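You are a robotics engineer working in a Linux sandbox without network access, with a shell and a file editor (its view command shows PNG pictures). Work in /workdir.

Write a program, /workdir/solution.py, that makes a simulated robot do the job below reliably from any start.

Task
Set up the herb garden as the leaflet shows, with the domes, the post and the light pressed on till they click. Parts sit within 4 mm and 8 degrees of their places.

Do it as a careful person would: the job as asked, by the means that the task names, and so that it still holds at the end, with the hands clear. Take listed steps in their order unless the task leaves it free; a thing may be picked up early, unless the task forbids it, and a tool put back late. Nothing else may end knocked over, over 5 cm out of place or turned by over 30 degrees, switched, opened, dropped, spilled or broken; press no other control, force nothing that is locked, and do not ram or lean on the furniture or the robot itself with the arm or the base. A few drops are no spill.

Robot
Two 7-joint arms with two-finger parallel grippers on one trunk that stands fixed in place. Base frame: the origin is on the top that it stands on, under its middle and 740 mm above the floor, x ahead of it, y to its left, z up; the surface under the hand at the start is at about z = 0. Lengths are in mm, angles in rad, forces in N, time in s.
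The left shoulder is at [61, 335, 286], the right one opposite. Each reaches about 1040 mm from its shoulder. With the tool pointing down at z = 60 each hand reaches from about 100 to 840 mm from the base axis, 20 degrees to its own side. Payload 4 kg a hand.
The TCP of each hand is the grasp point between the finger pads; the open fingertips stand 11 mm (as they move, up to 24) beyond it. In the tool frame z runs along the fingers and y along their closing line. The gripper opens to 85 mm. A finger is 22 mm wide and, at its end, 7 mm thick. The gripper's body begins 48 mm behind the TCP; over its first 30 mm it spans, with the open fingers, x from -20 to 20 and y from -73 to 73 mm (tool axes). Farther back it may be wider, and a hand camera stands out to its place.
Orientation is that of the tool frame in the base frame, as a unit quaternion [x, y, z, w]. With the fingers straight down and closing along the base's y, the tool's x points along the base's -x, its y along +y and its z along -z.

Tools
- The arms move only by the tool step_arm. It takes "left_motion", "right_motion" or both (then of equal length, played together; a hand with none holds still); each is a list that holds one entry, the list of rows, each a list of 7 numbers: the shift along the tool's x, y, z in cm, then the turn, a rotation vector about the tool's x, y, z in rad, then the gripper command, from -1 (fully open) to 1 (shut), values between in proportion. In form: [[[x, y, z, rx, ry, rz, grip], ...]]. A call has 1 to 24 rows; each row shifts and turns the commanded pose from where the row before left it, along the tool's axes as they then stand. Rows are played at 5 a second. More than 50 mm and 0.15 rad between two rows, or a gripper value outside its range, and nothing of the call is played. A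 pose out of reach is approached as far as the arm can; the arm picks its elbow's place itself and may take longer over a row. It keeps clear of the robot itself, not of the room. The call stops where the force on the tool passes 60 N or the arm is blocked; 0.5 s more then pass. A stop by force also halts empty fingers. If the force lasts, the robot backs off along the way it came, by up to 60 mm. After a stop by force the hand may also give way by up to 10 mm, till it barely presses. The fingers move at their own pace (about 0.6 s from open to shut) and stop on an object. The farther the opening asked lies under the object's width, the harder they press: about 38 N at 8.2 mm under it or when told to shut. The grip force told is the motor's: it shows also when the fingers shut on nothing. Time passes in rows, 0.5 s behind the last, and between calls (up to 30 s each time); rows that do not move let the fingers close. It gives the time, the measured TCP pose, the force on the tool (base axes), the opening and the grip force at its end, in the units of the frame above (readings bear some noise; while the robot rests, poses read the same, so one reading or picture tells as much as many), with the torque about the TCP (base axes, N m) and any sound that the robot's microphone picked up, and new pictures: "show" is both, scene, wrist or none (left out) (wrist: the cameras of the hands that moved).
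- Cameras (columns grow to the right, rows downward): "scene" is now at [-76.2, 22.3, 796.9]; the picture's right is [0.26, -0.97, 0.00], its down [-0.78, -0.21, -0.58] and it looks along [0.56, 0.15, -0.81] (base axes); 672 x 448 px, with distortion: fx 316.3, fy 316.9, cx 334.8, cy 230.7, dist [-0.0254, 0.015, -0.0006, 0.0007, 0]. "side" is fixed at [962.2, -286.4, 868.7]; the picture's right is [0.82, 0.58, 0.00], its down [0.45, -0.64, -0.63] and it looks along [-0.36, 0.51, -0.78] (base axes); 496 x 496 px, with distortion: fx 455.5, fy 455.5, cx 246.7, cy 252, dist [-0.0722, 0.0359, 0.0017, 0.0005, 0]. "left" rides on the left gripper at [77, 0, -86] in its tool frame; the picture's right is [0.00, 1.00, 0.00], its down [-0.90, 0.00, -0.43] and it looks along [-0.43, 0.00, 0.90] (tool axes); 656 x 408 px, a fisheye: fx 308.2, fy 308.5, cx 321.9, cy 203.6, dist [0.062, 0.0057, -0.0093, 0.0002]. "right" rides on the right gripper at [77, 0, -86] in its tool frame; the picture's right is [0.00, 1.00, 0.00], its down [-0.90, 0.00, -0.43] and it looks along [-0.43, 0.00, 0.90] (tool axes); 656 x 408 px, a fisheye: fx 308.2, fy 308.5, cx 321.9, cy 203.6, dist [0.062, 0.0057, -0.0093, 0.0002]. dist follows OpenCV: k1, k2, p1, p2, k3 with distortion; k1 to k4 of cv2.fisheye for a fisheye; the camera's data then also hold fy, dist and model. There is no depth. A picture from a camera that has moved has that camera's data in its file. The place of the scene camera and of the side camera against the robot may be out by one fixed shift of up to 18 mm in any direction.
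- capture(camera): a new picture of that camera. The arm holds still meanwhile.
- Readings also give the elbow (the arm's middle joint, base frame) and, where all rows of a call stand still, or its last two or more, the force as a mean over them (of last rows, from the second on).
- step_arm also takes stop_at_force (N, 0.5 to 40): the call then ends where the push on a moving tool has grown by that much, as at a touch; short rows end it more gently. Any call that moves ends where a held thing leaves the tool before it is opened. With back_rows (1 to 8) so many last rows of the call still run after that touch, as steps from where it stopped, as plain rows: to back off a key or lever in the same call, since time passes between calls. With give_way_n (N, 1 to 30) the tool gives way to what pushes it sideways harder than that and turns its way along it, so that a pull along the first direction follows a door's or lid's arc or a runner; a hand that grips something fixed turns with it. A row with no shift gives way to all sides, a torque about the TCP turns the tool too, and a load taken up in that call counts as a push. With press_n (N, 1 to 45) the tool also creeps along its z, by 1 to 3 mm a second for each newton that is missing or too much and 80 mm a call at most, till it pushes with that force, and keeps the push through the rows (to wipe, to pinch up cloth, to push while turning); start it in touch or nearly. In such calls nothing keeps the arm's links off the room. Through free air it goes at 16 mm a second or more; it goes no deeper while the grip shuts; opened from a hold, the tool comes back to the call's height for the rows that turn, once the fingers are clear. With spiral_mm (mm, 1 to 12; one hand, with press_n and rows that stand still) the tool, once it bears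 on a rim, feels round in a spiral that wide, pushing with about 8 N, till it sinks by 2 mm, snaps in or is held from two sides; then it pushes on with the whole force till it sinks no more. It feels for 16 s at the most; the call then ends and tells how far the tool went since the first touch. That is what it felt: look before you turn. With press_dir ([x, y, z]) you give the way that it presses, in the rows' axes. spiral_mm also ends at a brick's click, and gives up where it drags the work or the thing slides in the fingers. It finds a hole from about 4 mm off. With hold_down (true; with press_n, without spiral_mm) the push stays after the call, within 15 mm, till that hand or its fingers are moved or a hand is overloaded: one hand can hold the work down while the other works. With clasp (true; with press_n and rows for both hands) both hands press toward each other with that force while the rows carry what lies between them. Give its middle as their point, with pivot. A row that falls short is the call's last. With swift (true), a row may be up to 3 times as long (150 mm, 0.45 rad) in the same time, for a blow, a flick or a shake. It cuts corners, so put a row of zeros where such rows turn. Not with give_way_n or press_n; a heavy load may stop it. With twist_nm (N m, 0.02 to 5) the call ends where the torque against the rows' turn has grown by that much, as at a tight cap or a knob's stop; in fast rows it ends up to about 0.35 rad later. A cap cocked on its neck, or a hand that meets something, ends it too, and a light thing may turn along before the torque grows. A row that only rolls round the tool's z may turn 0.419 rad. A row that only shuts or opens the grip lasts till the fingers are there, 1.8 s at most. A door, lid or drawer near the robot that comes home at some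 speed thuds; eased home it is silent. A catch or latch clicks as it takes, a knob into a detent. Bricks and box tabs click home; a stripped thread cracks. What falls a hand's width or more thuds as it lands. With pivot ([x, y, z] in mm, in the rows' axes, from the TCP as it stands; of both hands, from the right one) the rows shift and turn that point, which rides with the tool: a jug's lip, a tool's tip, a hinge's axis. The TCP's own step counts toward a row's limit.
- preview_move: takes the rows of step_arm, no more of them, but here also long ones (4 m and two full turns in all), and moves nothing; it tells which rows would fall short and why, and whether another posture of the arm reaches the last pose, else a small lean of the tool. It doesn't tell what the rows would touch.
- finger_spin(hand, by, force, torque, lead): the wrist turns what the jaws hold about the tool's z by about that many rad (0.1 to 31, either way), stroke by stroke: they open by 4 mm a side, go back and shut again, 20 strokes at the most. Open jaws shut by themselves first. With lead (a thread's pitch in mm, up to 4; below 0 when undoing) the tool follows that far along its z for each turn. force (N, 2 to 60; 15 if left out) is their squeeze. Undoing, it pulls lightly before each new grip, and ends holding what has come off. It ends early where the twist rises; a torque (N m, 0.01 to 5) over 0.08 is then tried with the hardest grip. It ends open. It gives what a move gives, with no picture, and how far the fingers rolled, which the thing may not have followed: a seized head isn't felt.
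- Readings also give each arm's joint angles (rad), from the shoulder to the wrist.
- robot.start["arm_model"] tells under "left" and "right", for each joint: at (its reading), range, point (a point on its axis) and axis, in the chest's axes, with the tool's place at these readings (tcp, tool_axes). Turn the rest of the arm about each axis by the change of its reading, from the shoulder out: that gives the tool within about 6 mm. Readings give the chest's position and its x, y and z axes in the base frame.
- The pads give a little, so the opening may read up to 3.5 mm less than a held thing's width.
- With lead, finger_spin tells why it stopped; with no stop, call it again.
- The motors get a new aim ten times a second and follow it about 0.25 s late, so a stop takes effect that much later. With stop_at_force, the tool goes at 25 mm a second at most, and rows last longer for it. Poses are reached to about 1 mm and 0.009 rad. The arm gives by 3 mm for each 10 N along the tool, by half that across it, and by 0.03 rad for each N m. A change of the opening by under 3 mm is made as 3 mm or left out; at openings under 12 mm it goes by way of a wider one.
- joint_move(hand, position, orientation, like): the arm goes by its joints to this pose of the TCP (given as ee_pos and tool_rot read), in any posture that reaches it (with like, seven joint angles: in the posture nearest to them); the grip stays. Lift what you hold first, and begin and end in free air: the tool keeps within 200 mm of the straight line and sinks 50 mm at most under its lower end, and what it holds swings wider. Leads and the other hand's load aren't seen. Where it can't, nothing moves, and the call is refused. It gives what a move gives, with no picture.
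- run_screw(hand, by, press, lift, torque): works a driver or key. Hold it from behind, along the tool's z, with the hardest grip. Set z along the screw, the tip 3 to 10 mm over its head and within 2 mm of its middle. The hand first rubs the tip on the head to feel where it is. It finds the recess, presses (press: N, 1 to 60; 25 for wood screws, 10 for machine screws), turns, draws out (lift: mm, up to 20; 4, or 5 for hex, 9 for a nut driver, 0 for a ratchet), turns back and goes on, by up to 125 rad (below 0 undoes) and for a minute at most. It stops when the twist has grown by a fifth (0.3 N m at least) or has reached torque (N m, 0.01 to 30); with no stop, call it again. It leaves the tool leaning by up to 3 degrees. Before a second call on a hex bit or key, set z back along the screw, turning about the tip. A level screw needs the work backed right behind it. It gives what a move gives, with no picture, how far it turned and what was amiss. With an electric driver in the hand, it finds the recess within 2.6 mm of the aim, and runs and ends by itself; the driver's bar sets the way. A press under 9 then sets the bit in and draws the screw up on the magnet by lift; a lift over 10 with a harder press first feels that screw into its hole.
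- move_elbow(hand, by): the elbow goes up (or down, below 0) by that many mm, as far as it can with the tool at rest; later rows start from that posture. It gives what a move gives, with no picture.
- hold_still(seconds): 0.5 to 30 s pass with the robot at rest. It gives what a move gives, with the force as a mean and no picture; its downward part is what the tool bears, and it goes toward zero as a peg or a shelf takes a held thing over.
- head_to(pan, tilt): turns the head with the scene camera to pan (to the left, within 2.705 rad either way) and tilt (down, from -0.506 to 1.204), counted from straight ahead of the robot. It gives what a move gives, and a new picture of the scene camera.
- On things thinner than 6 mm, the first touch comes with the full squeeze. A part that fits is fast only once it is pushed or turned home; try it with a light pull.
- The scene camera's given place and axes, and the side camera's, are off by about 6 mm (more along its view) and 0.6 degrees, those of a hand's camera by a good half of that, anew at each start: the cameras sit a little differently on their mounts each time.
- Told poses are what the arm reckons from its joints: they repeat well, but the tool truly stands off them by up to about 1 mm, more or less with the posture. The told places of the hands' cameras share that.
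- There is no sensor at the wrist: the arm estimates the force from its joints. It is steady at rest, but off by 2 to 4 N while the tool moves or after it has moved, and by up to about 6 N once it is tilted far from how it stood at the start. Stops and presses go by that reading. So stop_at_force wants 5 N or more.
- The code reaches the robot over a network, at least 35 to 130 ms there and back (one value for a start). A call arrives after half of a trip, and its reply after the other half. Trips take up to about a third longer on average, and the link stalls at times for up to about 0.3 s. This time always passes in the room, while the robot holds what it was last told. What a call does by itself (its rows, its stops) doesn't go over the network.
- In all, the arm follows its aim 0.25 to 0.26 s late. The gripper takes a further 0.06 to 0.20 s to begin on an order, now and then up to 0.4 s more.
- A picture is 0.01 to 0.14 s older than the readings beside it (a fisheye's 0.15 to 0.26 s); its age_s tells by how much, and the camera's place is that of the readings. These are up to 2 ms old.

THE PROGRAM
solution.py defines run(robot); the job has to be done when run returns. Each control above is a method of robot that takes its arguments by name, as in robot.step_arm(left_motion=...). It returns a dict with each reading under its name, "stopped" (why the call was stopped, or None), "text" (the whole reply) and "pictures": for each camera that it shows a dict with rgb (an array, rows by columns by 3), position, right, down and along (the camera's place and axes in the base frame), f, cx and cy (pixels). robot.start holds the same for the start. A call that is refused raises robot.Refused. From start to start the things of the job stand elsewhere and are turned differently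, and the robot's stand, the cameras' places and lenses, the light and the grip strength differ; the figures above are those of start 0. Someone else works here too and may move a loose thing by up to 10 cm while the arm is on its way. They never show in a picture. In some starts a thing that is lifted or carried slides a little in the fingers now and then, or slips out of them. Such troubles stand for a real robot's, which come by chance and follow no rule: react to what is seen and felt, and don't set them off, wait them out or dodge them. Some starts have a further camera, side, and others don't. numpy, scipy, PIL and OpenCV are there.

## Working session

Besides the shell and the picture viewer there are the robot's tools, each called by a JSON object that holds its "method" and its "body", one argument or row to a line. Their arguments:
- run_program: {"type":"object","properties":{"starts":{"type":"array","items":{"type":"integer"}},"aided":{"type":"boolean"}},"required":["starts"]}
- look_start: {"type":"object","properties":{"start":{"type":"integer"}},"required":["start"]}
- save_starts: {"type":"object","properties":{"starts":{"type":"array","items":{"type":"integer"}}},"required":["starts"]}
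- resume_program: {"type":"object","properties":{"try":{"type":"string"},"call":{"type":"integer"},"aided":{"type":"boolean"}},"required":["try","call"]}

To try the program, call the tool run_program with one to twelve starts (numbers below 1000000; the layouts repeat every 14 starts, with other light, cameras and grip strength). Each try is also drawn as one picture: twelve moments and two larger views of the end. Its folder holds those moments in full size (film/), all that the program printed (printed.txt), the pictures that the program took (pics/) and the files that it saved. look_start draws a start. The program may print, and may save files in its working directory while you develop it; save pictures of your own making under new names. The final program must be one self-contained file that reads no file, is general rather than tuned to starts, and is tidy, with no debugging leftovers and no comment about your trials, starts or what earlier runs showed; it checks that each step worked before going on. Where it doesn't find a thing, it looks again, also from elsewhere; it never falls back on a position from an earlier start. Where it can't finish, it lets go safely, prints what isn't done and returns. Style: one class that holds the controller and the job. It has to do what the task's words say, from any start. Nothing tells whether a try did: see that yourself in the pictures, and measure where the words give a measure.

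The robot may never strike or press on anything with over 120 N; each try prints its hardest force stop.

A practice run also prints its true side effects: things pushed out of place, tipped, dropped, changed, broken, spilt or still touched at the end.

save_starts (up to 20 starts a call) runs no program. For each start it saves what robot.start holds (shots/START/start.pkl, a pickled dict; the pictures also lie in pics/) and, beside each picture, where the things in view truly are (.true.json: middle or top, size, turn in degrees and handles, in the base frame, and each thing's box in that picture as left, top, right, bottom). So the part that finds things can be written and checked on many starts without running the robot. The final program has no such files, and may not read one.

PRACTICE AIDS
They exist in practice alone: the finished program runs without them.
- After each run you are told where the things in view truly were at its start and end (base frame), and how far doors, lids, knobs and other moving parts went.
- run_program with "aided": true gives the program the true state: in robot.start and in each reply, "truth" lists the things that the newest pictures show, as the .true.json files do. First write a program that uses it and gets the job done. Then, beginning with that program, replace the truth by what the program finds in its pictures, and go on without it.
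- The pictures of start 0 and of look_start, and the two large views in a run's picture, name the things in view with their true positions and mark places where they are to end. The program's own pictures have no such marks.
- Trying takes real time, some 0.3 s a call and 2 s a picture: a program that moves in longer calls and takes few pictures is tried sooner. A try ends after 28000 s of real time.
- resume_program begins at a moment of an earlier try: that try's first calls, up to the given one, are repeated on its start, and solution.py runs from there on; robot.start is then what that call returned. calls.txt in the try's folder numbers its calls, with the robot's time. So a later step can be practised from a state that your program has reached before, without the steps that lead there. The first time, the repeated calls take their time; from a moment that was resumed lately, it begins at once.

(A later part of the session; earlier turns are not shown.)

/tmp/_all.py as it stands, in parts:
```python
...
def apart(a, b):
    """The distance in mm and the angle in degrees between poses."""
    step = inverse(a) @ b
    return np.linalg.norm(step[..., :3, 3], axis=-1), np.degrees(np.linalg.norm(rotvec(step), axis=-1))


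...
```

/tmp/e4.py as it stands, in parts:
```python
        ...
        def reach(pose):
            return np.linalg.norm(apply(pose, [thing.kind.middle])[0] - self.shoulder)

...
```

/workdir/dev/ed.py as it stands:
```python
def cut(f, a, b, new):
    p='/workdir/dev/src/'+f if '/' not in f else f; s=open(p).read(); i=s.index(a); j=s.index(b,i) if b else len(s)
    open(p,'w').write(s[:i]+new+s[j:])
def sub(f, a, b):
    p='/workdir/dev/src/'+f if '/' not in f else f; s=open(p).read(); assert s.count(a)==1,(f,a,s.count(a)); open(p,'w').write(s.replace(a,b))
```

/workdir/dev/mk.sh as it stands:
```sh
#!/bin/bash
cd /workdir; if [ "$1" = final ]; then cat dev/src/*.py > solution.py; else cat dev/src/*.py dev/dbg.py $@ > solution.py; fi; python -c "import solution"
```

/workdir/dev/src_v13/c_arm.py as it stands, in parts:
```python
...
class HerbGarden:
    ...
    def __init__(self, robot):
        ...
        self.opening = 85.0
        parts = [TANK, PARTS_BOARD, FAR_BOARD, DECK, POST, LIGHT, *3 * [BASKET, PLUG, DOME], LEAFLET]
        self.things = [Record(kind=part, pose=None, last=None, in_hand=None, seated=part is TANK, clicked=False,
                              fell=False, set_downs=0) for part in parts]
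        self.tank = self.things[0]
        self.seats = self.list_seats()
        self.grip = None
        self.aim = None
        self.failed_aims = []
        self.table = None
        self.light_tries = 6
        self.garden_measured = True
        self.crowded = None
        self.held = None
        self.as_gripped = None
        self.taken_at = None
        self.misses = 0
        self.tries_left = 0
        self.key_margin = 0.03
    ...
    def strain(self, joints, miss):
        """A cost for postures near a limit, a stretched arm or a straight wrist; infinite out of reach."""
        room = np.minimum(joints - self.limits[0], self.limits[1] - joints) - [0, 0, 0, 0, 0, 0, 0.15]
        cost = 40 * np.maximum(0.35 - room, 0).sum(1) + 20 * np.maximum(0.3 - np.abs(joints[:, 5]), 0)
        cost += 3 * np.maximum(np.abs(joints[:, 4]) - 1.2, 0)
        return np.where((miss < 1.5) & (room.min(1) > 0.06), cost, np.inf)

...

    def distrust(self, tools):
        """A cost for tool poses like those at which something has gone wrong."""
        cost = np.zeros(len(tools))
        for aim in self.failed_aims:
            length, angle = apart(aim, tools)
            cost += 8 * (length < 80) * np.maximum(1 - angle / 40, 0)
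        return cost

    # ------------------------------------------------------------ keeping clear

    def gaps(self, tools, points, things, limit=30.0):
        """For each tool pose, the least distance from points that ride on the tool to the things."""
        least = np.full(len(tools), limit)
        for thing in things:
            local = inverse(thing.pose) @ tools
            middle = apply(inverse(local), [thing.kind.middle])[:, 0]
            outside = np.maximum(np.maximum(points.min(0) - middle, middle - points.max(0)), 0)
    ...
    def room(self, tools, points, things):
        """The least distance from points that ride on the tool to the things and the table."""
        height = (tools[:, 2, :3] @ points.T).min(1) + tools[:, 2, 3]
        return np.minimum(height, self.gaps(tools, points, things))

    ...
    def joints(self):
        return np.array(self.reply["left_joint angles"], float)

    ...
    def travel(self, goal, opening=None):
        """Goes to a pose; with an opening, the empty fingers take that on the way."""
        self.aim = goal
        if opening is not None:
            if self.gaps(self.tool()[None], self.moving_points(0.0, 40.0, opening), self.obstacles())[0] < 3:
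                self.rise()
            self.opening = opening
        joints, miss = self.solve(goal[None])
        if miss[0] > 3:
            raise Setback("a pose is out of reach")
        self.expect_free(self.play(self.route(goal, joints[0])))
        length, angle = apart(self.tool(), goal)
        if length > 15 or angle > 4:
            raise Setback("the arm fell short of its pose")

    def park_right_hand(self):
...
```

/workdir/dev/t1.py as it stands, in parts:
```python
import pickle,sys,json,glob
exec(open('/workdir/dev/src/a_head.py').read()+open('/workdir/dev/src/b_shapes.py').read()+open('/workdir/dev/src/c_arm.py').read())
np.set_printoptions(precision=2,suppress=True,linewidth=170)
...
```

```bash
cd /workdir && cat > /tmp/e.py <<'E'
exec(open('/workdir/dev/ed.py').read())
sub('c_arm.py', '''        """A cost for postures near a limit, a stretched arm or a straight wrist; infinite out of reach."""''',
'''        """A cost for postures near a limit or a straight wrist; infinite out of reach or behind the head's mast."""''')
sub('c_arm.py','np.where((miss < 1.5) & (room.min(1) > 0.06), cost, np.inf)','np.where((miss < 1.5) & (room.min(1) > 0.06) & (joints[:, 0] < 2.0), cost, np.inf)')
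cut('c_arm.py','    def distrust(self, tools):','    # ------------------------------------------------------------ keeping clear','''    def distrust(self, tools):
        """A cost for tool poses like those at which something has gone wrong; infinite where the arm can't get."""
        def likeness(aims):
            total = np.zeros(len(tools))
            for aim in aims:
                length, angle = apart(aim, tools)
                total += (length < 80) * np.maximum(1 - angle / 40, 0)
            return total

        return np.where(likeness(self.unreached) > 1.5, np.inf, 8 * likeness(self.failed_aims))

''')
sub('c_arm.py','''        if length > 15 or angle > 4:
''','''        if length > 15 or angle > 4:
            self.unreached.append(goal)
''')
sub('c_arm.py','''        self.failed_aims = []
''','''        self.failed_aims = []
        self.unreached = []
''')
E
python /tmp/e.py && dev/mk.sh dev/inj_res2.py && awk 'length>120' dev/src/*.py; cat dev/src/d3_find.py
```

```text
    # ------------------------------------------------------------ finding things

    def of_kind(self, *parts):
        return [thing for part in parts for thing in self.things if thing.kind is part]

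    def hulls(self, views):
        """For each cell of the grid and each colour, how well the views agree that the cell has that colour.

        Pixels that a known thing accounts for count for little.
        """
        cells = GRID.reshape(-1, 3)
        total = np.zeros((len(cells), len(PALETTE) + 1), np.float32)
        for view in views:
            pixels = np.vstack([project(view, some).astype(np.float32) for some in np.array_split(cells, 40)])
            seen = np.flatnonzero(sample(view.clear, pixels) > 0.99)
            if self.tank.pose is not None:
                behind = seen[sample(shadow(view, TANK.solids, self.tank.pose), pixels[seen]) > 0]
                hidden = blocked(view.camera[:3, 3], cells[behind], TANK.solids, self.tank.pose)
                seen = np.setdiff1d(seen, behind[hidden], True)
            shares = {colour: share / np.float32(255) for colour, share in view.shares.items()}
            shares["black"] += shares["brown"]
            for thing in self.obstacles():
                covered = shadow(view, thing.kind.solids, thing.pose) > 0
                for colour in {"white", "black"} if thing.kind is LEAFLET else set(thing.kind.edges.colour) - {""}:
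                    shares[colour] = np.where(covered, np.minimum(shares[colour], 0.35), shares[colour])
            total[seen] += sample(np.dstack([*shares.values(), view.clear]), pixels[seen])
        return (total[:, :-1] / np.maximum(total[:, -1:], 2)).reshape(GRID.shape[:3] + (-1,))

    @staticmethod
    def guesses(part, hulls, rests, floors):
        """Resting poses in which a kind of thing fills its colours' hulls, with their scores, the best first."""
        def values(spots, cells, colours):
            x, y, z = (np.clip(spots[:, axis, None] + cells[:, axis], 0, GRID.shape[axis] - 1) for axis in range(3))
            return hulls[x, y, z, colours] ** (2 if part is POST else 3)

        stride = 1 + int(part.radius / 110)
        spots = np.argwhere(np.ones(GRID.shape[:2] + (1,), bool)[::stride, ::stride]) * stride
        out = []
        for rest in rests:
            pairs, colours = template(part, rest)
            telling = colours == max(colours, key=lambda colour: list(PALETTE)[colour] != "white")
            headings = np.arange(0, 360, 360 if part.round and abs(rest[2, 2]) > 0.99 else min(10, 900 // part.radius))
            for pose in np.concatenate([shift(z=floor) @ turn("z", headings) for floor in floors]):
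                inner, outer = np.round(apply(pose, pairs) / CELL).astype(int).swapaxes(0, 1)
                near = spots[values(spots, inner[telling][:10], colours[telling][:10]).mean(1) > 0.15]
                for some, least in ((np.flatnonzero(telling)[:30], 0.08), (slice(None), 0.12)):
                    gain = values(near, inner[some], colours[some]) - values(near, outer[some], colours[some])
                    score = (gain.mean(1) + gain[:, telling[some]].mean(1)) / 2
                    near, score = near[score > least], score[score > least]
                out += [(score[i], shift(*GRID[tuple(near[i])]) @ pose @ rest, rest) for i in np.argsort(-score)[:60]]
        return sorted(out, key=lambda guess: -guess[0])

    def find(self, part, views, hulls, floors=(0,), within=(-np.inf, np.inf)):
        """Looks for the missing things of a kind between two values of x; those that it finds get their poses."""
        missing = [thing for thing in self.missing() if thing.kind is part]
        if not missing:
            return
        enough = 6 + 6 * len(missing) if part.round or part is POST else 3
        searches = [(part.rests, floors, 0.0, enough)]
        if any(thing.fell for thing in missing):
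            searches.append((part.tumbles, range(0, 101, 10), 0.04, enough + 15))
        found, chosen = [], []
        for rests, heights, doubt, enough in searches:
            tried = []
            for score, pose, rest in self.guesses(part, hulls, rests, heights):
                middle = apply(pose, [part.middle])[0]
                reach = 12 if part is POST and lean(pose) < 30 else min(0.7 * part.radius, 60)
                if (any(np.linalg.norm(middle - at) < reach and way is rest and axis @ pose[:3, 2] > 0.88
                        for at, way, axis in tried) or not within[0] < middle[0] < within[1]
                        or self.inland(middle) < 0 or not self.can_rest(part, pose)):
                    continue
                tried.append((middle, rest, pose[:3, 2]))
                found += [(agreement - doubt + 0.1 * score - 0.15 * self.teeters(part, guess.pose), guess)
                          for agreement, guess in self.try_guess(part, pose, views) if agreement - doubt > 0.52]
                chosen = []
                for _, guess in sorted(found, key=lambda option: -option[0]):
                    if not self.overlaps(part, guess.pose, chosen):
                        chosen.append(guess)
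                if len(tried) >= enough * (1 if len(chosen) >= len(missing) else 3):
                    break
        for thing, guess in zip(missing, chosen):
            thing.pose = guess.pose
            self.fit([thing], views, [FLAT if part in (TANK, *SCENERY) else LOOSE], (4, 2.5, 2))
            self.level(thing, views)

    def try_guess(self, part, pose, views):
        """Fits a guessed pose and its twins to the views; yields those that could be true, with their agreements."""
        vague = part is LEAFLET or part in (DECK, LIGHT) and lean(pose) > 5 or part is POST and lean(pose) < 30
        reaches = (25, 16, 10, 6, 3, 2) if vague else (10, 6, 3, 2)
        for twin in self.twins(part, pose):
            guess = Record(kind=part, pose=pose @ twin)
            self.fit([guess], views, [FLAT if part in (TANK, *SCENERY) else LOOSE], reaches)
            agreement, shown = self.agreement([guess], views)
            if part is POST and agreement < 0.35:
                return
            if agreement > 0.5 and shown > 0.6 * part.radius and self.can_rest(part, guess.pose):
                if part is DOME:  # one that lies upside down looks like an upright one in the air
                    self.level(guess, views)
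                    agreement = max(self.agreement([guess], views)[0], agreement - 0.15)
                yield agreement, guess

    @staticmethod
    def twins(part, pose):
        return turn("z", AROUND[::2]) if part is POST and lean(pose) < 30 else part.twins

    def can_rest(self, part, pose):
        """Whether a thing at a pose would be borne by something, without being sunk into anything."""
        boards = self.of_kind(PARTS_BOARD, FAR_BOARD)
        if part in (TANK, *SCENERY):
            return "board" in part.name or not self.overlaps(part, pose, self.obstacles(*boards))
        points = apply(pose, part.skin)
        height = points[:, 2] - np.nan_to_num(self.bare_height(points))
        unseen = BOARD_TOP * (sum(board.pose is not None for board in boards) < 2)
        borne = min(height.min() - unseen, self.gaps(pose[None], part.skin, self.obstacles())[0]) < 9
        sunk = min(np.percentile(height, 10), np.median(height[points[:, 2] < points[:, 2].min() + 4])) < -3.5
        dip = 20 if part is DECK else 0  # into the open tank
        return borne and not sunk and not self.overlaps(part, shift(z=dip) @ pose, self.obstacles(*boards))

    def teeters(self, part, pose):
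        """Whether a part at a pose would tip over or drop, with nothing near enough to prop it."""
        points, things = apply(pose, part.skin), self.obstacles()
        steady = any(abs(lean(pose) - lean(rest)) < 10 for rest in part.rests if not 1 < lean(rest) < 45)
        if steady:
            return min(points[:, 2].min(), self.gaps(pose[None], part.skin, things)[0]) > 4
        return self.gaps(pose[None], part.skin[points[:, 2] > points[:, 2].min() + 7], things)[0] > 3.3

    def level(self, thing, views):
        """Stands a thing that is all but upright truly so, and gives a round one a level x axis."""
        if thing.kind.round:
            axis = thing.pose[:3, 2]
            thing.pose = (shift(*thing.pose[:3, 3]) @ turn("z", np.degrees(np.arctan2(axis[0], -axis[1])))
                          @ turn("x", lean(thing.pose)))
        if thing.kind is LIGHT and abs(thing.pose[2, 2]) > 0.7:
            self.tell_side(thing, views)
        floors = np.array([0, BOARD_TOP, DECK_TOP])
        floor = floors[np.abs(floors - thing.pose[2, 3]).argmin()]
        if thing.kind is DOME and lean(thing.pose) < 45 and thing.pose[2, 3] < 20:
            self.rest_dome(thing, views)
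        elif lean(thing.pose) < (4 if thing.kind.round else 1) and abs(thing.pose[2, 3] - floor) < 2.5:
            thing.pose = shift(*thing.pose[:2, 3], floor) @ turn("z", heading_of(thing.pose))
            self.fit([thing], views, [FLAT], (3, 2))

    def tell_side(self, light, views):
        """The light has the same outline upside down, but then shows its yellow panel in place of its white top."""
        upright = light.pose[2, 2] > 0
        face = apply(light.pose, [(x, y, 20 if upright else 2) for x in range(-90, 91, 10) for y in (-8, 8)])
        whiteness = np.concatenate([sample(view.shares["white"], project(view, face))[self.in_sight(view, light, face)]
                                    for view in views])
        if len(whiteness) > 10 and (whiteness.mean() > 110) != upright:
            light.pose = light.pose @ LIGHT_OVER

    def rest_dome(self, dome, views):
        """A dome's outline hardly tells its tilt, so it is tried both flat and leaning on a board's edge."""
        around = apply(turn("z", np.arange(0, 360, 2.0)), [[24, 0, 0]])[:, 0]

        def rest(start, tilts):
            dome.pose = start
            heading, tilt = (grid.ravel() for grid in np.meshgrid(np.arange(0, 360, 10), tilts))
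            for _ in range(3):
                x, y, _ = apply(dome.pose, [DOME.middle])[0]
                poses = shift(x, y) @ turn("z", heading) @ turn("x", tilt) @ shift(*-DOME.middle)
                rim = apply(poses, around)
                height = (np.nan_to_num(self.bare_height(rim)) - rim[..., 2]).max(1)
                dome.pose = shift(z=height.min()) @ poses[height.argmin()]
                self.fit([dome], views, [(3, 3, 0.05, 0.03, 0.03, 0.03)], (4, 2))
            return Record(pose=dome.pose, height=height.min(), agreement=self.agreement([dome], views)[0])

        flat, leaning = map(rest, [dome.pose] * 2, ([0], np.arange(8, 28)))
        overhangs = self.bare_height(apply(flat.pose, around / 6)).max() < flat.pose[2, 3] - 5
        leans = overhangs or leaning.height < flat.height + 1 and leaning.agreement > flat.agreement + 0.02
        dome.pose = (leaning if leans else flat).pose

    @staticmethod
    def overlaps(part, pose, things):
        """Whether a thing at a pose would lie partly within one of the things."""
        core = apply(pose, part.middle + 0.7 * (part.skin - part.middle))
        return any((distance(body, apply(inverse(thing.pose), core), 1.0) < 0).mean() > 0.1
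                   for thing in things for body in thing.kind.solids)

    def inland(self, points):
        """How far points lie within the table's outline."""
        return -(points[..., :2] @ self.table[:, :2].T + self.table[:, 2]).max(-1)

    def bare_height(self, points):
        """The height of the table or board under points; not a number off the table."""
        height = np.where(self.inland(points) > 25, 0.0, np.nan)
        for board in self.of_kind(PARTS_BOARD, FAR_BOARD):
            if board.pose is not None:
                local = apply(inverse(board.pose), points * [1, 1, 0] + [0, 0, 5])
                height[distance(board.kind.solids[0], local, 1.0) < 0] = BOARD_TOP
        return height

    def calibrate(self, views):
        """Finds the colour cast, the table's outline and how the camera truly sits on the hand."""
        self.balance(views)
        for view in views:
            self.develop(view)
        hulls = self.hulls(views)
        top = cv2.erode((hulls[:, :, 0, :2].sum(2) > 0.6).astype(np.uint8), np.ones((3, 3), np.uint8))
        _, labels, sizes, _ = cv2.connectedComponentsWithStats(top)
        cells = np.isin(labels, 1 + np.flatnonzero(sizes[1:, cv2.CC_STAT_AREA] > 300))
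        self.table = ConvexHull(GRID[:, :, 0, :2][cells]).equations - [0, 0, 1.5 * CELL]
        marks = [Record(kind=part, pose=pose) for part in (TANK, DECK) for pose in
                 [pose for _, pose, _ in self.guesses(part, hulls, part.rests, (0,))[:40]
                  if not self.overlaps(part, pose, self.obstacles())][:1]]
        self.fit(marks, views, [(8, 8, 10 * (mark.kind is DECK) + 0.05, 0.03, 0.03, 6) for mark in marks],
                 (14, 10, 7, 4, 2.5, 2), mount=True)
        self.calibrated = True
        for view in views:
            self.develop(view)

    def find_missing(self, views):
        """Looks for all missing things in the views; returns whether none is missing any more."""
        self.find_in_place(self.garden(), views)
        if self.tank.pose is None:
            self.find_garden(views)
        if self.tank.pose is not None:
            self.find_in_seats(views)
            for thing in self.things:
                self.find_in_place([thing], views)
            sides = {PARTS_BOARD.name: (-np.inf, self.tank.pose[0, 3]), FAR_BOARD.name: (self.tank.pose[0, 3], np.inf)}
            floors = (0, BOARD_TOP, DECK_TOP if self.seats[0].thing else DECK_TOP - 6)
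            for parts in ((*SCENERY, DECK), (LIGHT, POD, PLUG, DOME), (BASKET, POST)):
                if any(thing.pose is None for thing in self.of_kind(*parts)):
                    hulls = self.hulls(views)
                    for part in parts:
                        self.find(part, views, hulls, (0,) if part in SCENERY else floors,
                                  sides.get(part.name, (-np.inf, np.inf)))
        return not self.missing()

    def find_in_place(self, things, views):
        """Looks whether missing things, as one body, are still about where they were last seen."""
        first = things[0]
        if first.pose is None and first.last is not None and not (first.fell and first.kind.round):
            for thing in things:
                thing.pose = thing.last
            loose = not first.seated and first.kind not in SCENERY
            if not self.follow(things, views, LOOSE if loose else FLAT, 0.68 if first.kind is POST else 0.6):
                for thing in things:
                    thing.pose = None
            elif loose:
                self.level(first, views)

    def find_garden(self, views):
        """Finds the tank, by the deck once that is on it, and with it all that has been fitted."""
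        deck = self.seats[0].thing
        if deck is None:
            return self.find(TANK, views, self.hulls(views))
        self.find(DECK, views, self.hulls(views), (deck.last[2, 3],))
        if deck.pose is None:
            return
        options = []
        for twin in (0, 180):
            swing = turn("z", heading_of(deck.pose) + twin - heading_of(deck.last))
            move = shift(*deck.pose[:2, 3], 0) @ swing @ shift(*-deck.last[:2, 3], 0)
            guess = Record(kind=TANK, pose=move @ self.tank.last)
            options.append((self.agreement([guess], views)[0] + 0.05 * move[0, 0], move))
        for thing in self.garden():
            thing.pose = max(options, key=lambda option: option[0])[1] @ thing.last
        self.follow(self.garden(), views)

    def find_in_seats(self, views):
        """Looks for missing parts in the free seats."""
        for seat in self.seats:
            thing = next((thing for thing in self.of_kind(seat.kind) if thing.pose is None), None)
            if thing and seat.thing is None and seat.carrier.thing:
                thing.pose = self.seat_poses(seat)[0]
                if self.follow([thing], views, LOOSE if seat.kind is DOME else IN_SEAT, 0.62):
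                    self.take_seat(thing)
                else:
                    thing.pose = None

    def survey(self):
        """Looks over the table, calibrates the camera and finds everything."""
        views = self.look_from([pointing(*place) for place in SURVEY])
        self.calibrate(views)
        if not self.find_missing(views):
            self.search(views)
        self.fit(self.things, views, [FLAT if lean(thing.pose) < 0.5 else LOOSE for thing in self.things],
                 (3, 2, 2), mount=True)
        for thing in self.things:
            self.level(thing, views)

    def search_rounds(self, surveyed):
        """Tool poses to look from, round by round: where a missing thing was, over the whole table, then elsewhere."""
        places = [apply(thing.last, [thing.kind.middle])[0] for thing in self.missing() if thing.last is not None]
        if places:
            yield self.vantages(np.r_[places[0][:2], 40], 4, 200.0)
        for again in (False, True):
            if again or not surveyed:
                yield [shift(z=self.skyline()) @ pointing(*place) for place in SURVEY]
            for x in (230, 450, 700, 950):
                yield np.concatenate([self.vantages(np.array([x, y, 20.0]), 3) for y in (60, 340)])

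    def search(self, views=()):
        """Looks for what is missing till it is found. From the third round on, a part may lie in any way."""
        for number, tools in enumerate(self.search_rounds(bool(views))):
            for thing in self.missing():
                thing.fell |= number >= 2 and bool(thing.kind.grips) and not thing.seated
            fresh = self.look_from(tools)
            views = [*views[-12:], *fresh]
            self.lose_moved(fresh, self.garden())
            if self.find_missing(views):
                return
        self.things = [thing for thing in self.things if thing.pose is not None or thing.kind not in SCENERY]
        if self.missing():
            raise Stuck("not found: " + ", ".join(thing.kind.name for thing in self.missing()))

    # ------------------------------------------------------------ keeping track

    def garden(self):
        return [thing for thing in self.things if thing.seated]

    def lose(self, thing, fell=False):
        """Notes that a thing has to be looked for; after a fall it may lie in any way."""
        thing.fell = fell
        for other in self.garden() if thing.seated else [thing]:
            if other.pose is not None:
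                other.last, other.pose = other.pose, None

    def follow(self, things, views, spread=FLAT, least=0.5):
        """Fits things, as one body, to new views; returns whether they are there, or None if too little shows."""
        before = [thing.pose for thing in things]
        if self.agreement(things, views)[1] < 5 * len(things) ** 0.8 + 15 * (self.tank in things):
            return None
        self.fit(things, views, [spread], (np.clip(2 * spread[0], 4, 10), 4, 2.5, 2))
        there = bool(self.agreement(things, views)[0] > least)
        if not there:
            for thing, pose in zip(things, before):
                thing.pose = pose
        return there

    def measure_garden(self):
        """Looks at the tank and all that is on it from several sides."""
        views = self.look_from(self.vantages(apply(self.tank.pose, [[0, 20, DECK_TOP]])[0], 3))
        there = self.follow(self.garden(), views)
        if there is None and self.held:
            self.put_back()
            raise Setback("the hand's load hid the tank")
        if not there:
            self.lose(self.tank)
            raise Setback("the tank has been moved")
        return views

    def lose_moved(self, views, but):
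        """Gives up for lost the things that the views don't show where they were, and returns them."""
        gone = []
        for thing in self.placed(*but):
            agreement, shown = self.agreement([thing], views)
            if agreement < 0.3 and shown > max(18, thing.kind.radius / 3):
                pose = thing.pose
                if not self.follow([thing], views, STEADY, 0.45):
                    gone.append(thing)
                thing.pose = pose
        for thing in gone:
            self.lose(thing)
        return gone

    def check(self, view, *but, least=0.35):
        """Makes sure that what a view shows is where it was; returns how the garden stands off its place in it.

        That small offset is the error of the arm's posture there, so it holds for what the hand does next.
        """
        garden = self.garden()
        before = [thing.pose for thing in garden]
        gone = [self.tank] if self.follow(garden, [view], STEADY, least) is False else []
        offset = self.tank.pose @ inverse(before[0])
        for thing, pose in zip(garden, before):
            thing.pose = pose
        gone += self.lose_moved([view], [*but, *garden])
        if self.tank in gone:
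            self.lose(self.tank)
        if gone:
            raise Setback("moved: " + ", ".join(thing.kind.name for thing in gone))
        if apart(before[0], offset @ before[0])[0] > 4.5:
            self.garden_measured = False
            raise Setback("the tank has shifted")
        return offset

    def fit_in_hand(self, view):
        """Measures how the held thing sits between the fingers: it may have slid, swung, rolled or given way.

        Returns how well the view bears that out.
        """
        thing, part, best = self.held, self.held.kind, None
        holds = [thing.in_hand] + [hold for hold in self.as_gripped if max(apart(thing.in_hand, hold)) > 2.5]
        rolls = [0] + both_ways(7, 14) if part is POST and self.grip.width > 20 else [0]
        squash = np.diag([1, min((view.width - 0.8) / self.grip.width, 1) if part is DOME else 1, 1, 1])
        near = (1.5, 0.4, 1.0, 1.5, 1 if part is POST else 2, 1.5), (5, 3, 2, 1.5)
        far = (6, 0.6, 6, 3, 12 if part.round else 3, 3), (14, 10, 7, 4, 2.5, 1.5)
        doubt = 0.1 if part.round else 0.13 if part is POST and lean(thing.pose) > 45 else 0.05
        tries = [(0, near, 0.0), (0, far, doubt)]
        if not part.round:
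            tries += [(swing, near, doubt) for swing in both_ways(7, 15, 25)]
        if part is LIGHT:
            tries += [(swing, far, 0.25) for swing in both_ways(7, 15, 25)]
        for hold, roll, (swing, (spread, reaches), penalty) in product(holds, rolls, tries):
            start = turn("y", swing) @ hold @ turn("z", roll)
            thing.pose = view.tool @ squash @ start
            self.fit([thing], [view], [spread], reaches, [view.tool])
            agreement = self.agreement([thing], [view])[0] - penalty - abs(roll) / 400
            if best is None or agreement > best[0]:
                best = agreement, thing.pose @ inverse(squash @ start) @ start
        thing.pose = best[1]
        thing.in_hand = inverse(view.tool) @ thing.pose
        return best[0]
```

{"method": "resume_program", "body": {
  "try": "055_start132",
  "call": 54,
  "aided": true
}}

```text
start 132: the program ran to its end; ended at 920 s after 518 calls; force stops 0; side effects: none; picture: runs/059_start132/film.png
truly, at the start (base frame, mm): herb garden tank middle [586.0, 164.0, 39.0], turned -80.0 degrees; grow deck middle [791.0, 199.0, 22.0], turned 76.0 degrees; grow basket middle [453.0, 327.0, 19.0], turned 38.0 degrees; peat plug middle [212.0, 332.0, 38.0], turned -5.0 degrees; grow basket middle [364.0, 207.0, 36.0], turned 178.0 degrees; peat plug middle [218.0, 281.0, 38.0], turned 135.0 degrees; grow basket middle [456.0, 119.0, 20.0], turned -126.0 degrees; peat plug middle [343.0, 142.0, 38.0], turned -16.0 degrees; grow dome middle [275.0, 368.0, 22.0], turned -148.0 degrees; grow dome middle [225.0, 212.0, 25.0], turned 178.0 degrees; grow dome middle [222.0, 122.0, 25.0], turned 178.0 degrees; lamp post middle [167.0, 213.0, 24.0], turned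 -2.0 degrees; grow light middle [990.0, 143.0, 21.0], turned -74.0 degrees; herb garden leaflet middle [574.0, -103.0, 133.0], turned 179.0 degrees; herb garden parts board middle [270.0, 210.0, 12.0], turned 178.0 degrees
truly, at the end (base frame, mm): herb garden tank middle [586.0, 164.0, 39.0], turned -80.0 degrees; grow deck middle [571.0, 161.0, 84.0], turned 100.0 degrees; grow basket middle [556.0, 244.0, 69.0], turned -37.0 degrees; peat plug middle [586.0, 78.0, 74.0], turned 55.0 degrees; grow basket middle [571.0, 160.0, 69.0], turned 152.0 degrees; peat plug middle [558.0, 244.0, 74.0], turned 101.0 degrees; grow basket middle [587.0, 77.0, 69.0], turned -152.0 degrees; peat plug middle [571.0, 160.0, 74.0], turned 2.0 degrees; grow dome middle [587.0, 77.0, 101.0], turned 99.0 degrees; grow dome middle [571.0, 160.0, 101.0], turned 132.0 degrees; grow dome middle [556.0, 244.0, 101.0], turned 149.0 degrees; lamp post middle [642.0, 174.0, 150.0], turned -80.0 degrees; grow light middle [601.0, 166.0, 242.0], turned -80.0 degrees; herb garden leaflet middle [574.0, -103.0, 133.0], turned 179.0 degrees
Setback: stopped in row 11 (left hand): the held thing left the tool; the commanded pose is now the measured o
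Setback: the post is turned otherwise
Setback: the post is turned otherwise
The herb garden is set up. | sim 920 real 627
```

{"method": "resume_program", "body": {
  "try": "055_start140",
  "call": 653,
  "aided": true
}}

```text
start 140: the program ran to its end; ended at 1431 s after 154 calls; force stops 0; side effects: none; picture: runs/060_start140/film.png
truly, at the start (base frame, mm): herb garden tank middle [552.0, 225.0, 39.0], turned -87.0 degrees; grow deck middle [743.0, 197.0, 22.0], turned -90.0 degrees; grow basket middle [229.0, 276.0, 36.0], turned 82.0 degrees; peat plug middle [422.0, 280.0, 12.0], turned 127.0 degrees; grow basket middle [357.0, 200.0, 36.0], turned 180.0 degrees; peat plug middle [393.0, 364.0, 28.0], turned 73.0 degrees; grow basket middle [372.0, 127.0, 36.0], turned 44.0 degrees; peat plug middle [284.0, 111.0, 38.0], turned 180.0 degrees; grow dome middle [284.0, 346.0, 25.0], turned 97.0 degrees; grow dome middle [217.0, 201.0, 25.0], turned 180.0 degrees; grow dome middle [216.0, 111.0, 25.0], turned 180.0 degrees; lamp post middle [159.0, 201.0, 24.0], turned 0.0 degrees; grow light middle [958.0, 198.0, 21.0], turned 4.0 degrees; herb garden leaflet middle [594.0, -105.0, 133.0], turned 172.0 degrees; herb garden parts board middle [263.0, 201.0, 12.0], turned 180.0 degrees
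truly, at the end (base frame, mm): herb garden tank middle [551.0, 226.0, 39.0], turned -87.0 degrees; grow deck middle [536.0, 225.0, 84.0], turned -87.0 degrees; grow basket middle [529.0, 310.0, 69.0], turned 150.0 degrees; grow basket middle [536.0, 224.0, 69.0], turned 148.0 degrees; grow basket middle [541.0, 141.0, 69.0], turned 18.0 degrees; grow dome middle [536.0, 224.0, 101.0], turned 63.0 degrees; grow dome middle [529.0, 310.0, 101.0], turned -64.0 degrees; grow dome middle [541.0, 141.0, 101.0], turned 144.0 degrees; lamp post middle [608.0, 229.0, 150.0], turned -86.0 degrees; grow light middle [566.0, 227.0, 242.0], turned -86.0 degrees; herb garden leaflet middle [594.0, -105.0, 133.0], turned 172.0 degrees
Setback: the fingers missed the light
The herb garden is set up. | sim 1431 real 285
```

```bash
cd /workdir && cut -c1-230 runs/060_start140/log.txt
```

```text
1107.7 resumed /workdir/runs/055_start140 151
1139.7   follow v3 False agree 0.28->0.28/380 moved [0. 0. 0.] 0.0 light at [564.  227.1 242.4] tilt 0.0 yaw -86.3 | err [-267.    49.1  221.4] true tilt 180 yaw -132
1139.7   follow v3 False agree 0.23->0.23/306 moved [0. 0. 0.] 0.0 light at [658.6 212.9 297.7] tilt 0.3 yaw -90.0 | err [-172.4   34.9  276.7] true tilt 180 yaw -132
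1139.7 find_missing 4 views up to v3 True ['light at [829.5 177.9  20.1] tilt 178.7 yaw -132.0 | err [-1.5 -0.1 -0.9] true tilt 180 yaw -132']
1139.7 choose 3.0s cost 77.9 spot
1139.7 FETCH light at [829.5 177.9  20.1] tilt 178.7 yaw -132.0 | err [-1.5 -0.1 -0.9] true tilt 180 yaw -132 grip at [-0.  64.5 -4.5] lean 51 head -42 w 30.0
1177.0   follow v4 True agree 0.87->0.89/134 moved [-0.2 -0.6 -0.3] 0.3 light at [829.3 177.4  20. ] tilt 179.0 yaw -132.0 | err [-1.7 -0.6 -1. ] true tilt 180 yaw -132
1180.2   follow v5 True agree 0.90->0.90/139 moved [ 0.1 -0.1 -0.1] 0.2 light at [829.3 177.2  20. ] tilt 179.2 yaw -132.0 | err [-1.7 -0.8 -1. ] true tilt 180 yaw -132
1187.1   in hand v6 agree 0.86/130 w 37.6 [ 0.9 -0.  -0.9] [ 0.2 -0.8 -0.1] light at [829.2 176.9  65.6] tilt 179.7 yaw -131.5 | err [-0.8 -0.1 -0.4] true tilt 180 yaw -132
1187.1 SETDOWN [225.5 -11.9  26.5] 176
1201.9   in hand v7 agree 0.84/130 w 37.6 [-0.7 -0.  -0.4] [-0.6 -3.8  0. ] light at [225.6   1.7 104.5] tilt 86.3 yaw 177.2 | err [-1.4 -1.3 -0.5] true tilt 87 yaw 177
1205.3      {'stop_at_force': 5} [225.1 -15.2  90.2] F [1.5 0.  2.5] w 37.6  
1243.2   follow v11 False agree 0.13->0.13/14 moved [0. 0. 0.] 0.0 light at [564.  227.1 242.4] tilt 0.0 yaw -86.3 | err [337.  228.1 185.4] true tilt 90 yaw 176
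1243.2   follow v11 True agree 0.67->0.70/304 moved [-0.2  1.5  1.4] 1.6 light at [225.5  -0.3  58.9] tilt 88.4 yaw 176.2 | err [-1.5  0.7  1.9] true tilt 90 yaw 176
1243.2 find_missing 4 views up to v11 True ['light at [225.5  -0.3  58.9] tilt 88.4 yaw 176.2 | err [-1.5  0.7  1.9] true tilt 90 yaw 176']
1243.2 choose 3.2s cost 27.1 spot
1243.2 FETCH light at [225.5  -0.3  58.9] tilt 88.4 yaw 176.2 | err [-1.5  0.7  1.9] true tilt 90 yaw 176 grip at [ 0.  67.2 23.9] lean 36 head 99 w 30.0
1253.0   follow v12 True agree 0.74->0.73/139 moved [-0.  -0.8 -0.2] 0.1 light at [225.5  -1.1  58.7] tilt 88.5 yaw 176.2 | err [-1.5 -0.1  1.7] true tilt 90 yaw 176
1256.1   follow v13 True agree 0.73->0.73/143 moved [-0.2 -0.2 -0.2] 0.1 light at [225.4  -1.3  58.5] tilt 88.4 yaw 176.1 | err [-1.6 -0.3  1.5] true tilt 90 yaw 176
Setback: the fingers missed the light
1297.2   follow v17 False agree 0.07->0.07/43 moved [0. 0. 0.] 0.0 light at [564.  227.1 242.4] tilt 0.0 yaw -86.3 | err [329.  232.1 185.4] true tilt 90 yaw 178
1297.2   follow v17 True agree 0.34->0.67/290 moved [ 8.3 -2.9  0.8] 1.5 light at [233.3  -4.2  59.4] tilt 88.5 yaw 177.6 | err [-1.7  0.8  2.4] true tilt 90 yaw 178
1297.2 find_missing 4 views up to v17 True ['light at [233.3  -4.2  59.4] tilt 88.5 yaw 177.6 | err [-1.7  0.8  2.4] true tilt 90 yaw 178']
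1297.2 choose 3.1s cost 32.8 spot
1297.2 FETCH light at [233.3  -4.2  59.4] tilt 88.5 yaw 177.6 | err [-1.7  0.8  2.4] true tilt 90 yaw 178 grip at [ 0.  93.9 23.4] lean 27 head 88 w 38.0
1311.7   follow v18 True agree 0.74->0.78/130 moved [ 1.3  0.5 -0.1] 0.5 light at [234.5  -3.5  59.2] tilt 88.7 yaw 178.0 | err [-0.5  1.5  2.2] true tilt 90 yaw 178
1314.8   follow v19 True agree 0.75->0.77/141 moved [-0.  -0.2 -0.1] 0.3 light at [234.5  -3.6  59. ] tilt 89.0 yaw 178.1 | err [-0.5  1.4  2. ] true tilt 90 yaw 178
1320.3   in hand v20 agree 0.82/132 w 38.0 [ 1.1 -0.1  1.5] [ 0.4 -1.1 -0.1] light at [233.6  -3.1 102.6] tilt 90.2 yaw 178.3 | err [-1.4  0.9  0.6] true tilt 90 yaw 178
1320.3 SETDOWN [761.6 106.4  10. ] 22
1339.0   in hand v21 agree 0.76/133 w 38.0 [0.5 0.1 0.6] [-0.1  0.3 -0.1] light at [750.1 133.2  67.1] tilt 0.6 yaw 21.4 | err [-1.9  0.2  0.1] true tilt 0 yaw 22
1342.3      {'stop_at_force': 5} [726.  195.8  32.2] F [-0.5  0.9  4.7] w 38.0  
1347.7   follow v22 True agree 0.82->0.85/129 moved [ 0.7 -0.1  0. ] 0.5 light at [750.5 134.4  21. ] tilt 0.1 yaw 22.0 | err [-1.5  0.4 -0. ] true tilt 0 yaw 22
1347.7 choose 0.3s cost 1.2 
1368.6   follow v25 True agree 0.80->0.80/533 moved [-0.2  0.3 -0.5] 0.0 tank at [549.2 226.7  37.6] tilt 0.0 yaw -86.4 | err [-1.8  0.7 -1.4] true tilt 0 yaw -87
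1368.6 post top [606.7 229.9 248.4] -> [607.  229.9 247.8] post at [606.8 230.1 148.3] tilt 0.2 yaw -86.2 | err [-1.2  1.1 -1.7] true tilt 0 yaw -86
1368.6 FETCH light at [750.5 134.4  21. ] tilt 0.1 yaw 22.0 | err [-1.5  0.4 -0. ] true tilt 0 yaw 22 grip at [-0.  73.5 27.3] lean 0 head 112 w 38.0
1377.3   follow v26 True agree 0.84->0.86/85 moved [ 0.6  0.  -0. ] 0.1 light at [751.1 134.4  20.9] tilt 0.1 yaw 21.9 | err [-0.9  0.4 -0.1] true tilt 0 yaw 22
1380.5   follow v27 True agree 0.80->0.82/72 moved [ 0.1 -0.4  0. ] 0.1 light at [751.3 134.1  20.9] tilt 0.2 yaw 21.8 | err [-0.7  0.1 -0.1] true tilt 0 yaw 22
1387.5   in hand v28 agree 0.63/39 w 38.0 [ 0.7 -0.   0.2] [0.  0.9 0. ] light at [750.  135.2  65.1] tilt 0.7 yaw 21.5 | err [-2.   0.2 -0.9] true tilt 0 yaw 22
1387.5 INSERT light 11 lean 1 head 4
1394.1   in hand v29 agree 0.59/38 w 38.0 [-1.  0. -0.] [ 0. -0. -0.] light at [562.7 226.3 281.2] tilt 0.4 yaw -85.8 | err [-1.3 -0.7 -0.8] true tilt 1 yaw -86
1394.1   follow v29 True agree 0.81->0.82/221 moved [-0.4  0.  -0. ] 0.1 garden
1397.5      {'stop_at_force': 7} off [ 0.5 -0.5  6.6] F [ 0.6 -2.8 -0.6] w 38.0 stopped in row 7 (left hand): the force on the tool changed by as much as was asked; the c 
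1399.7      {'press_n': 10} off [ 0.5 -0.5  6.3] F [-0.5 -2.9  8.8] w 38.0  
1399.7        heard: snap ['post', 'light', 'dome', 'dome', 'dome']
1401.5      {'press_n': 34} off [ 0.9 -0.5  0.7] F [-4.6 -1.5 32.4] w 38.0  
1402.9      {'press_n': 3} off [ 0.2 -0.5  0.8] F [ 1.6 -1.4  2.2] w 38.0  
1407.2   follow v30 True agree 0.83->0.83/190 moved [-0.3  0.  -0.1] 0.0 garden
1407.2   follow v30 True agree 0.68->0.78/78 moved [ 0.4 -0.3 -1.8] 2.0 light at [564.  226.6 241.1] tilt 1.8 yaw -86.5 | err [-2.  -0.4 -0.9] true tilt 2 yaw -86
1426.2   follow v33 True agree 0.71->0.73/982 moved [ 0.6 -0.4 -0. ] 0.2 tank at [549.7 226.4  37.6] tilt 0.0 yaw -86.2 | err [-1.3  0.4 -1.4] true tilt 0 yaw -87
1426.2 garden tank 0.74/160 deck 0.90/232 post 0.61/50 light 0.59/269 basket 0.72/34 plug 0.00/0 dome 0.71/58 basket 0.64/38 plug 0.00/0 dome 0.75/45 basket 0.73/41 plug 0.00/0 dome 0.66/55
The herb garden is set up.
```

```bash
cd /workdir && rm -rf dev/src_v13 && cp -r dev/src dev/src_v13 && dev/mk.sh final && cp solution.py dev/final_v13.py && wc -l solution.py && awk 'length>120' solution.py; grep -n "open(\|pickle\|truth\|print(" solution.py; python -m pyflakes solution.py 2>&1 | head
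```

```text
2127 solution.py
2108:            print("Stopping:", stuck)
2111:            print("Setback:", setback)
2123:        print("Not done: " + ", ".join(undone) if undone else "The herb garden is set up.")
python3.13: No module named pyflakes
```

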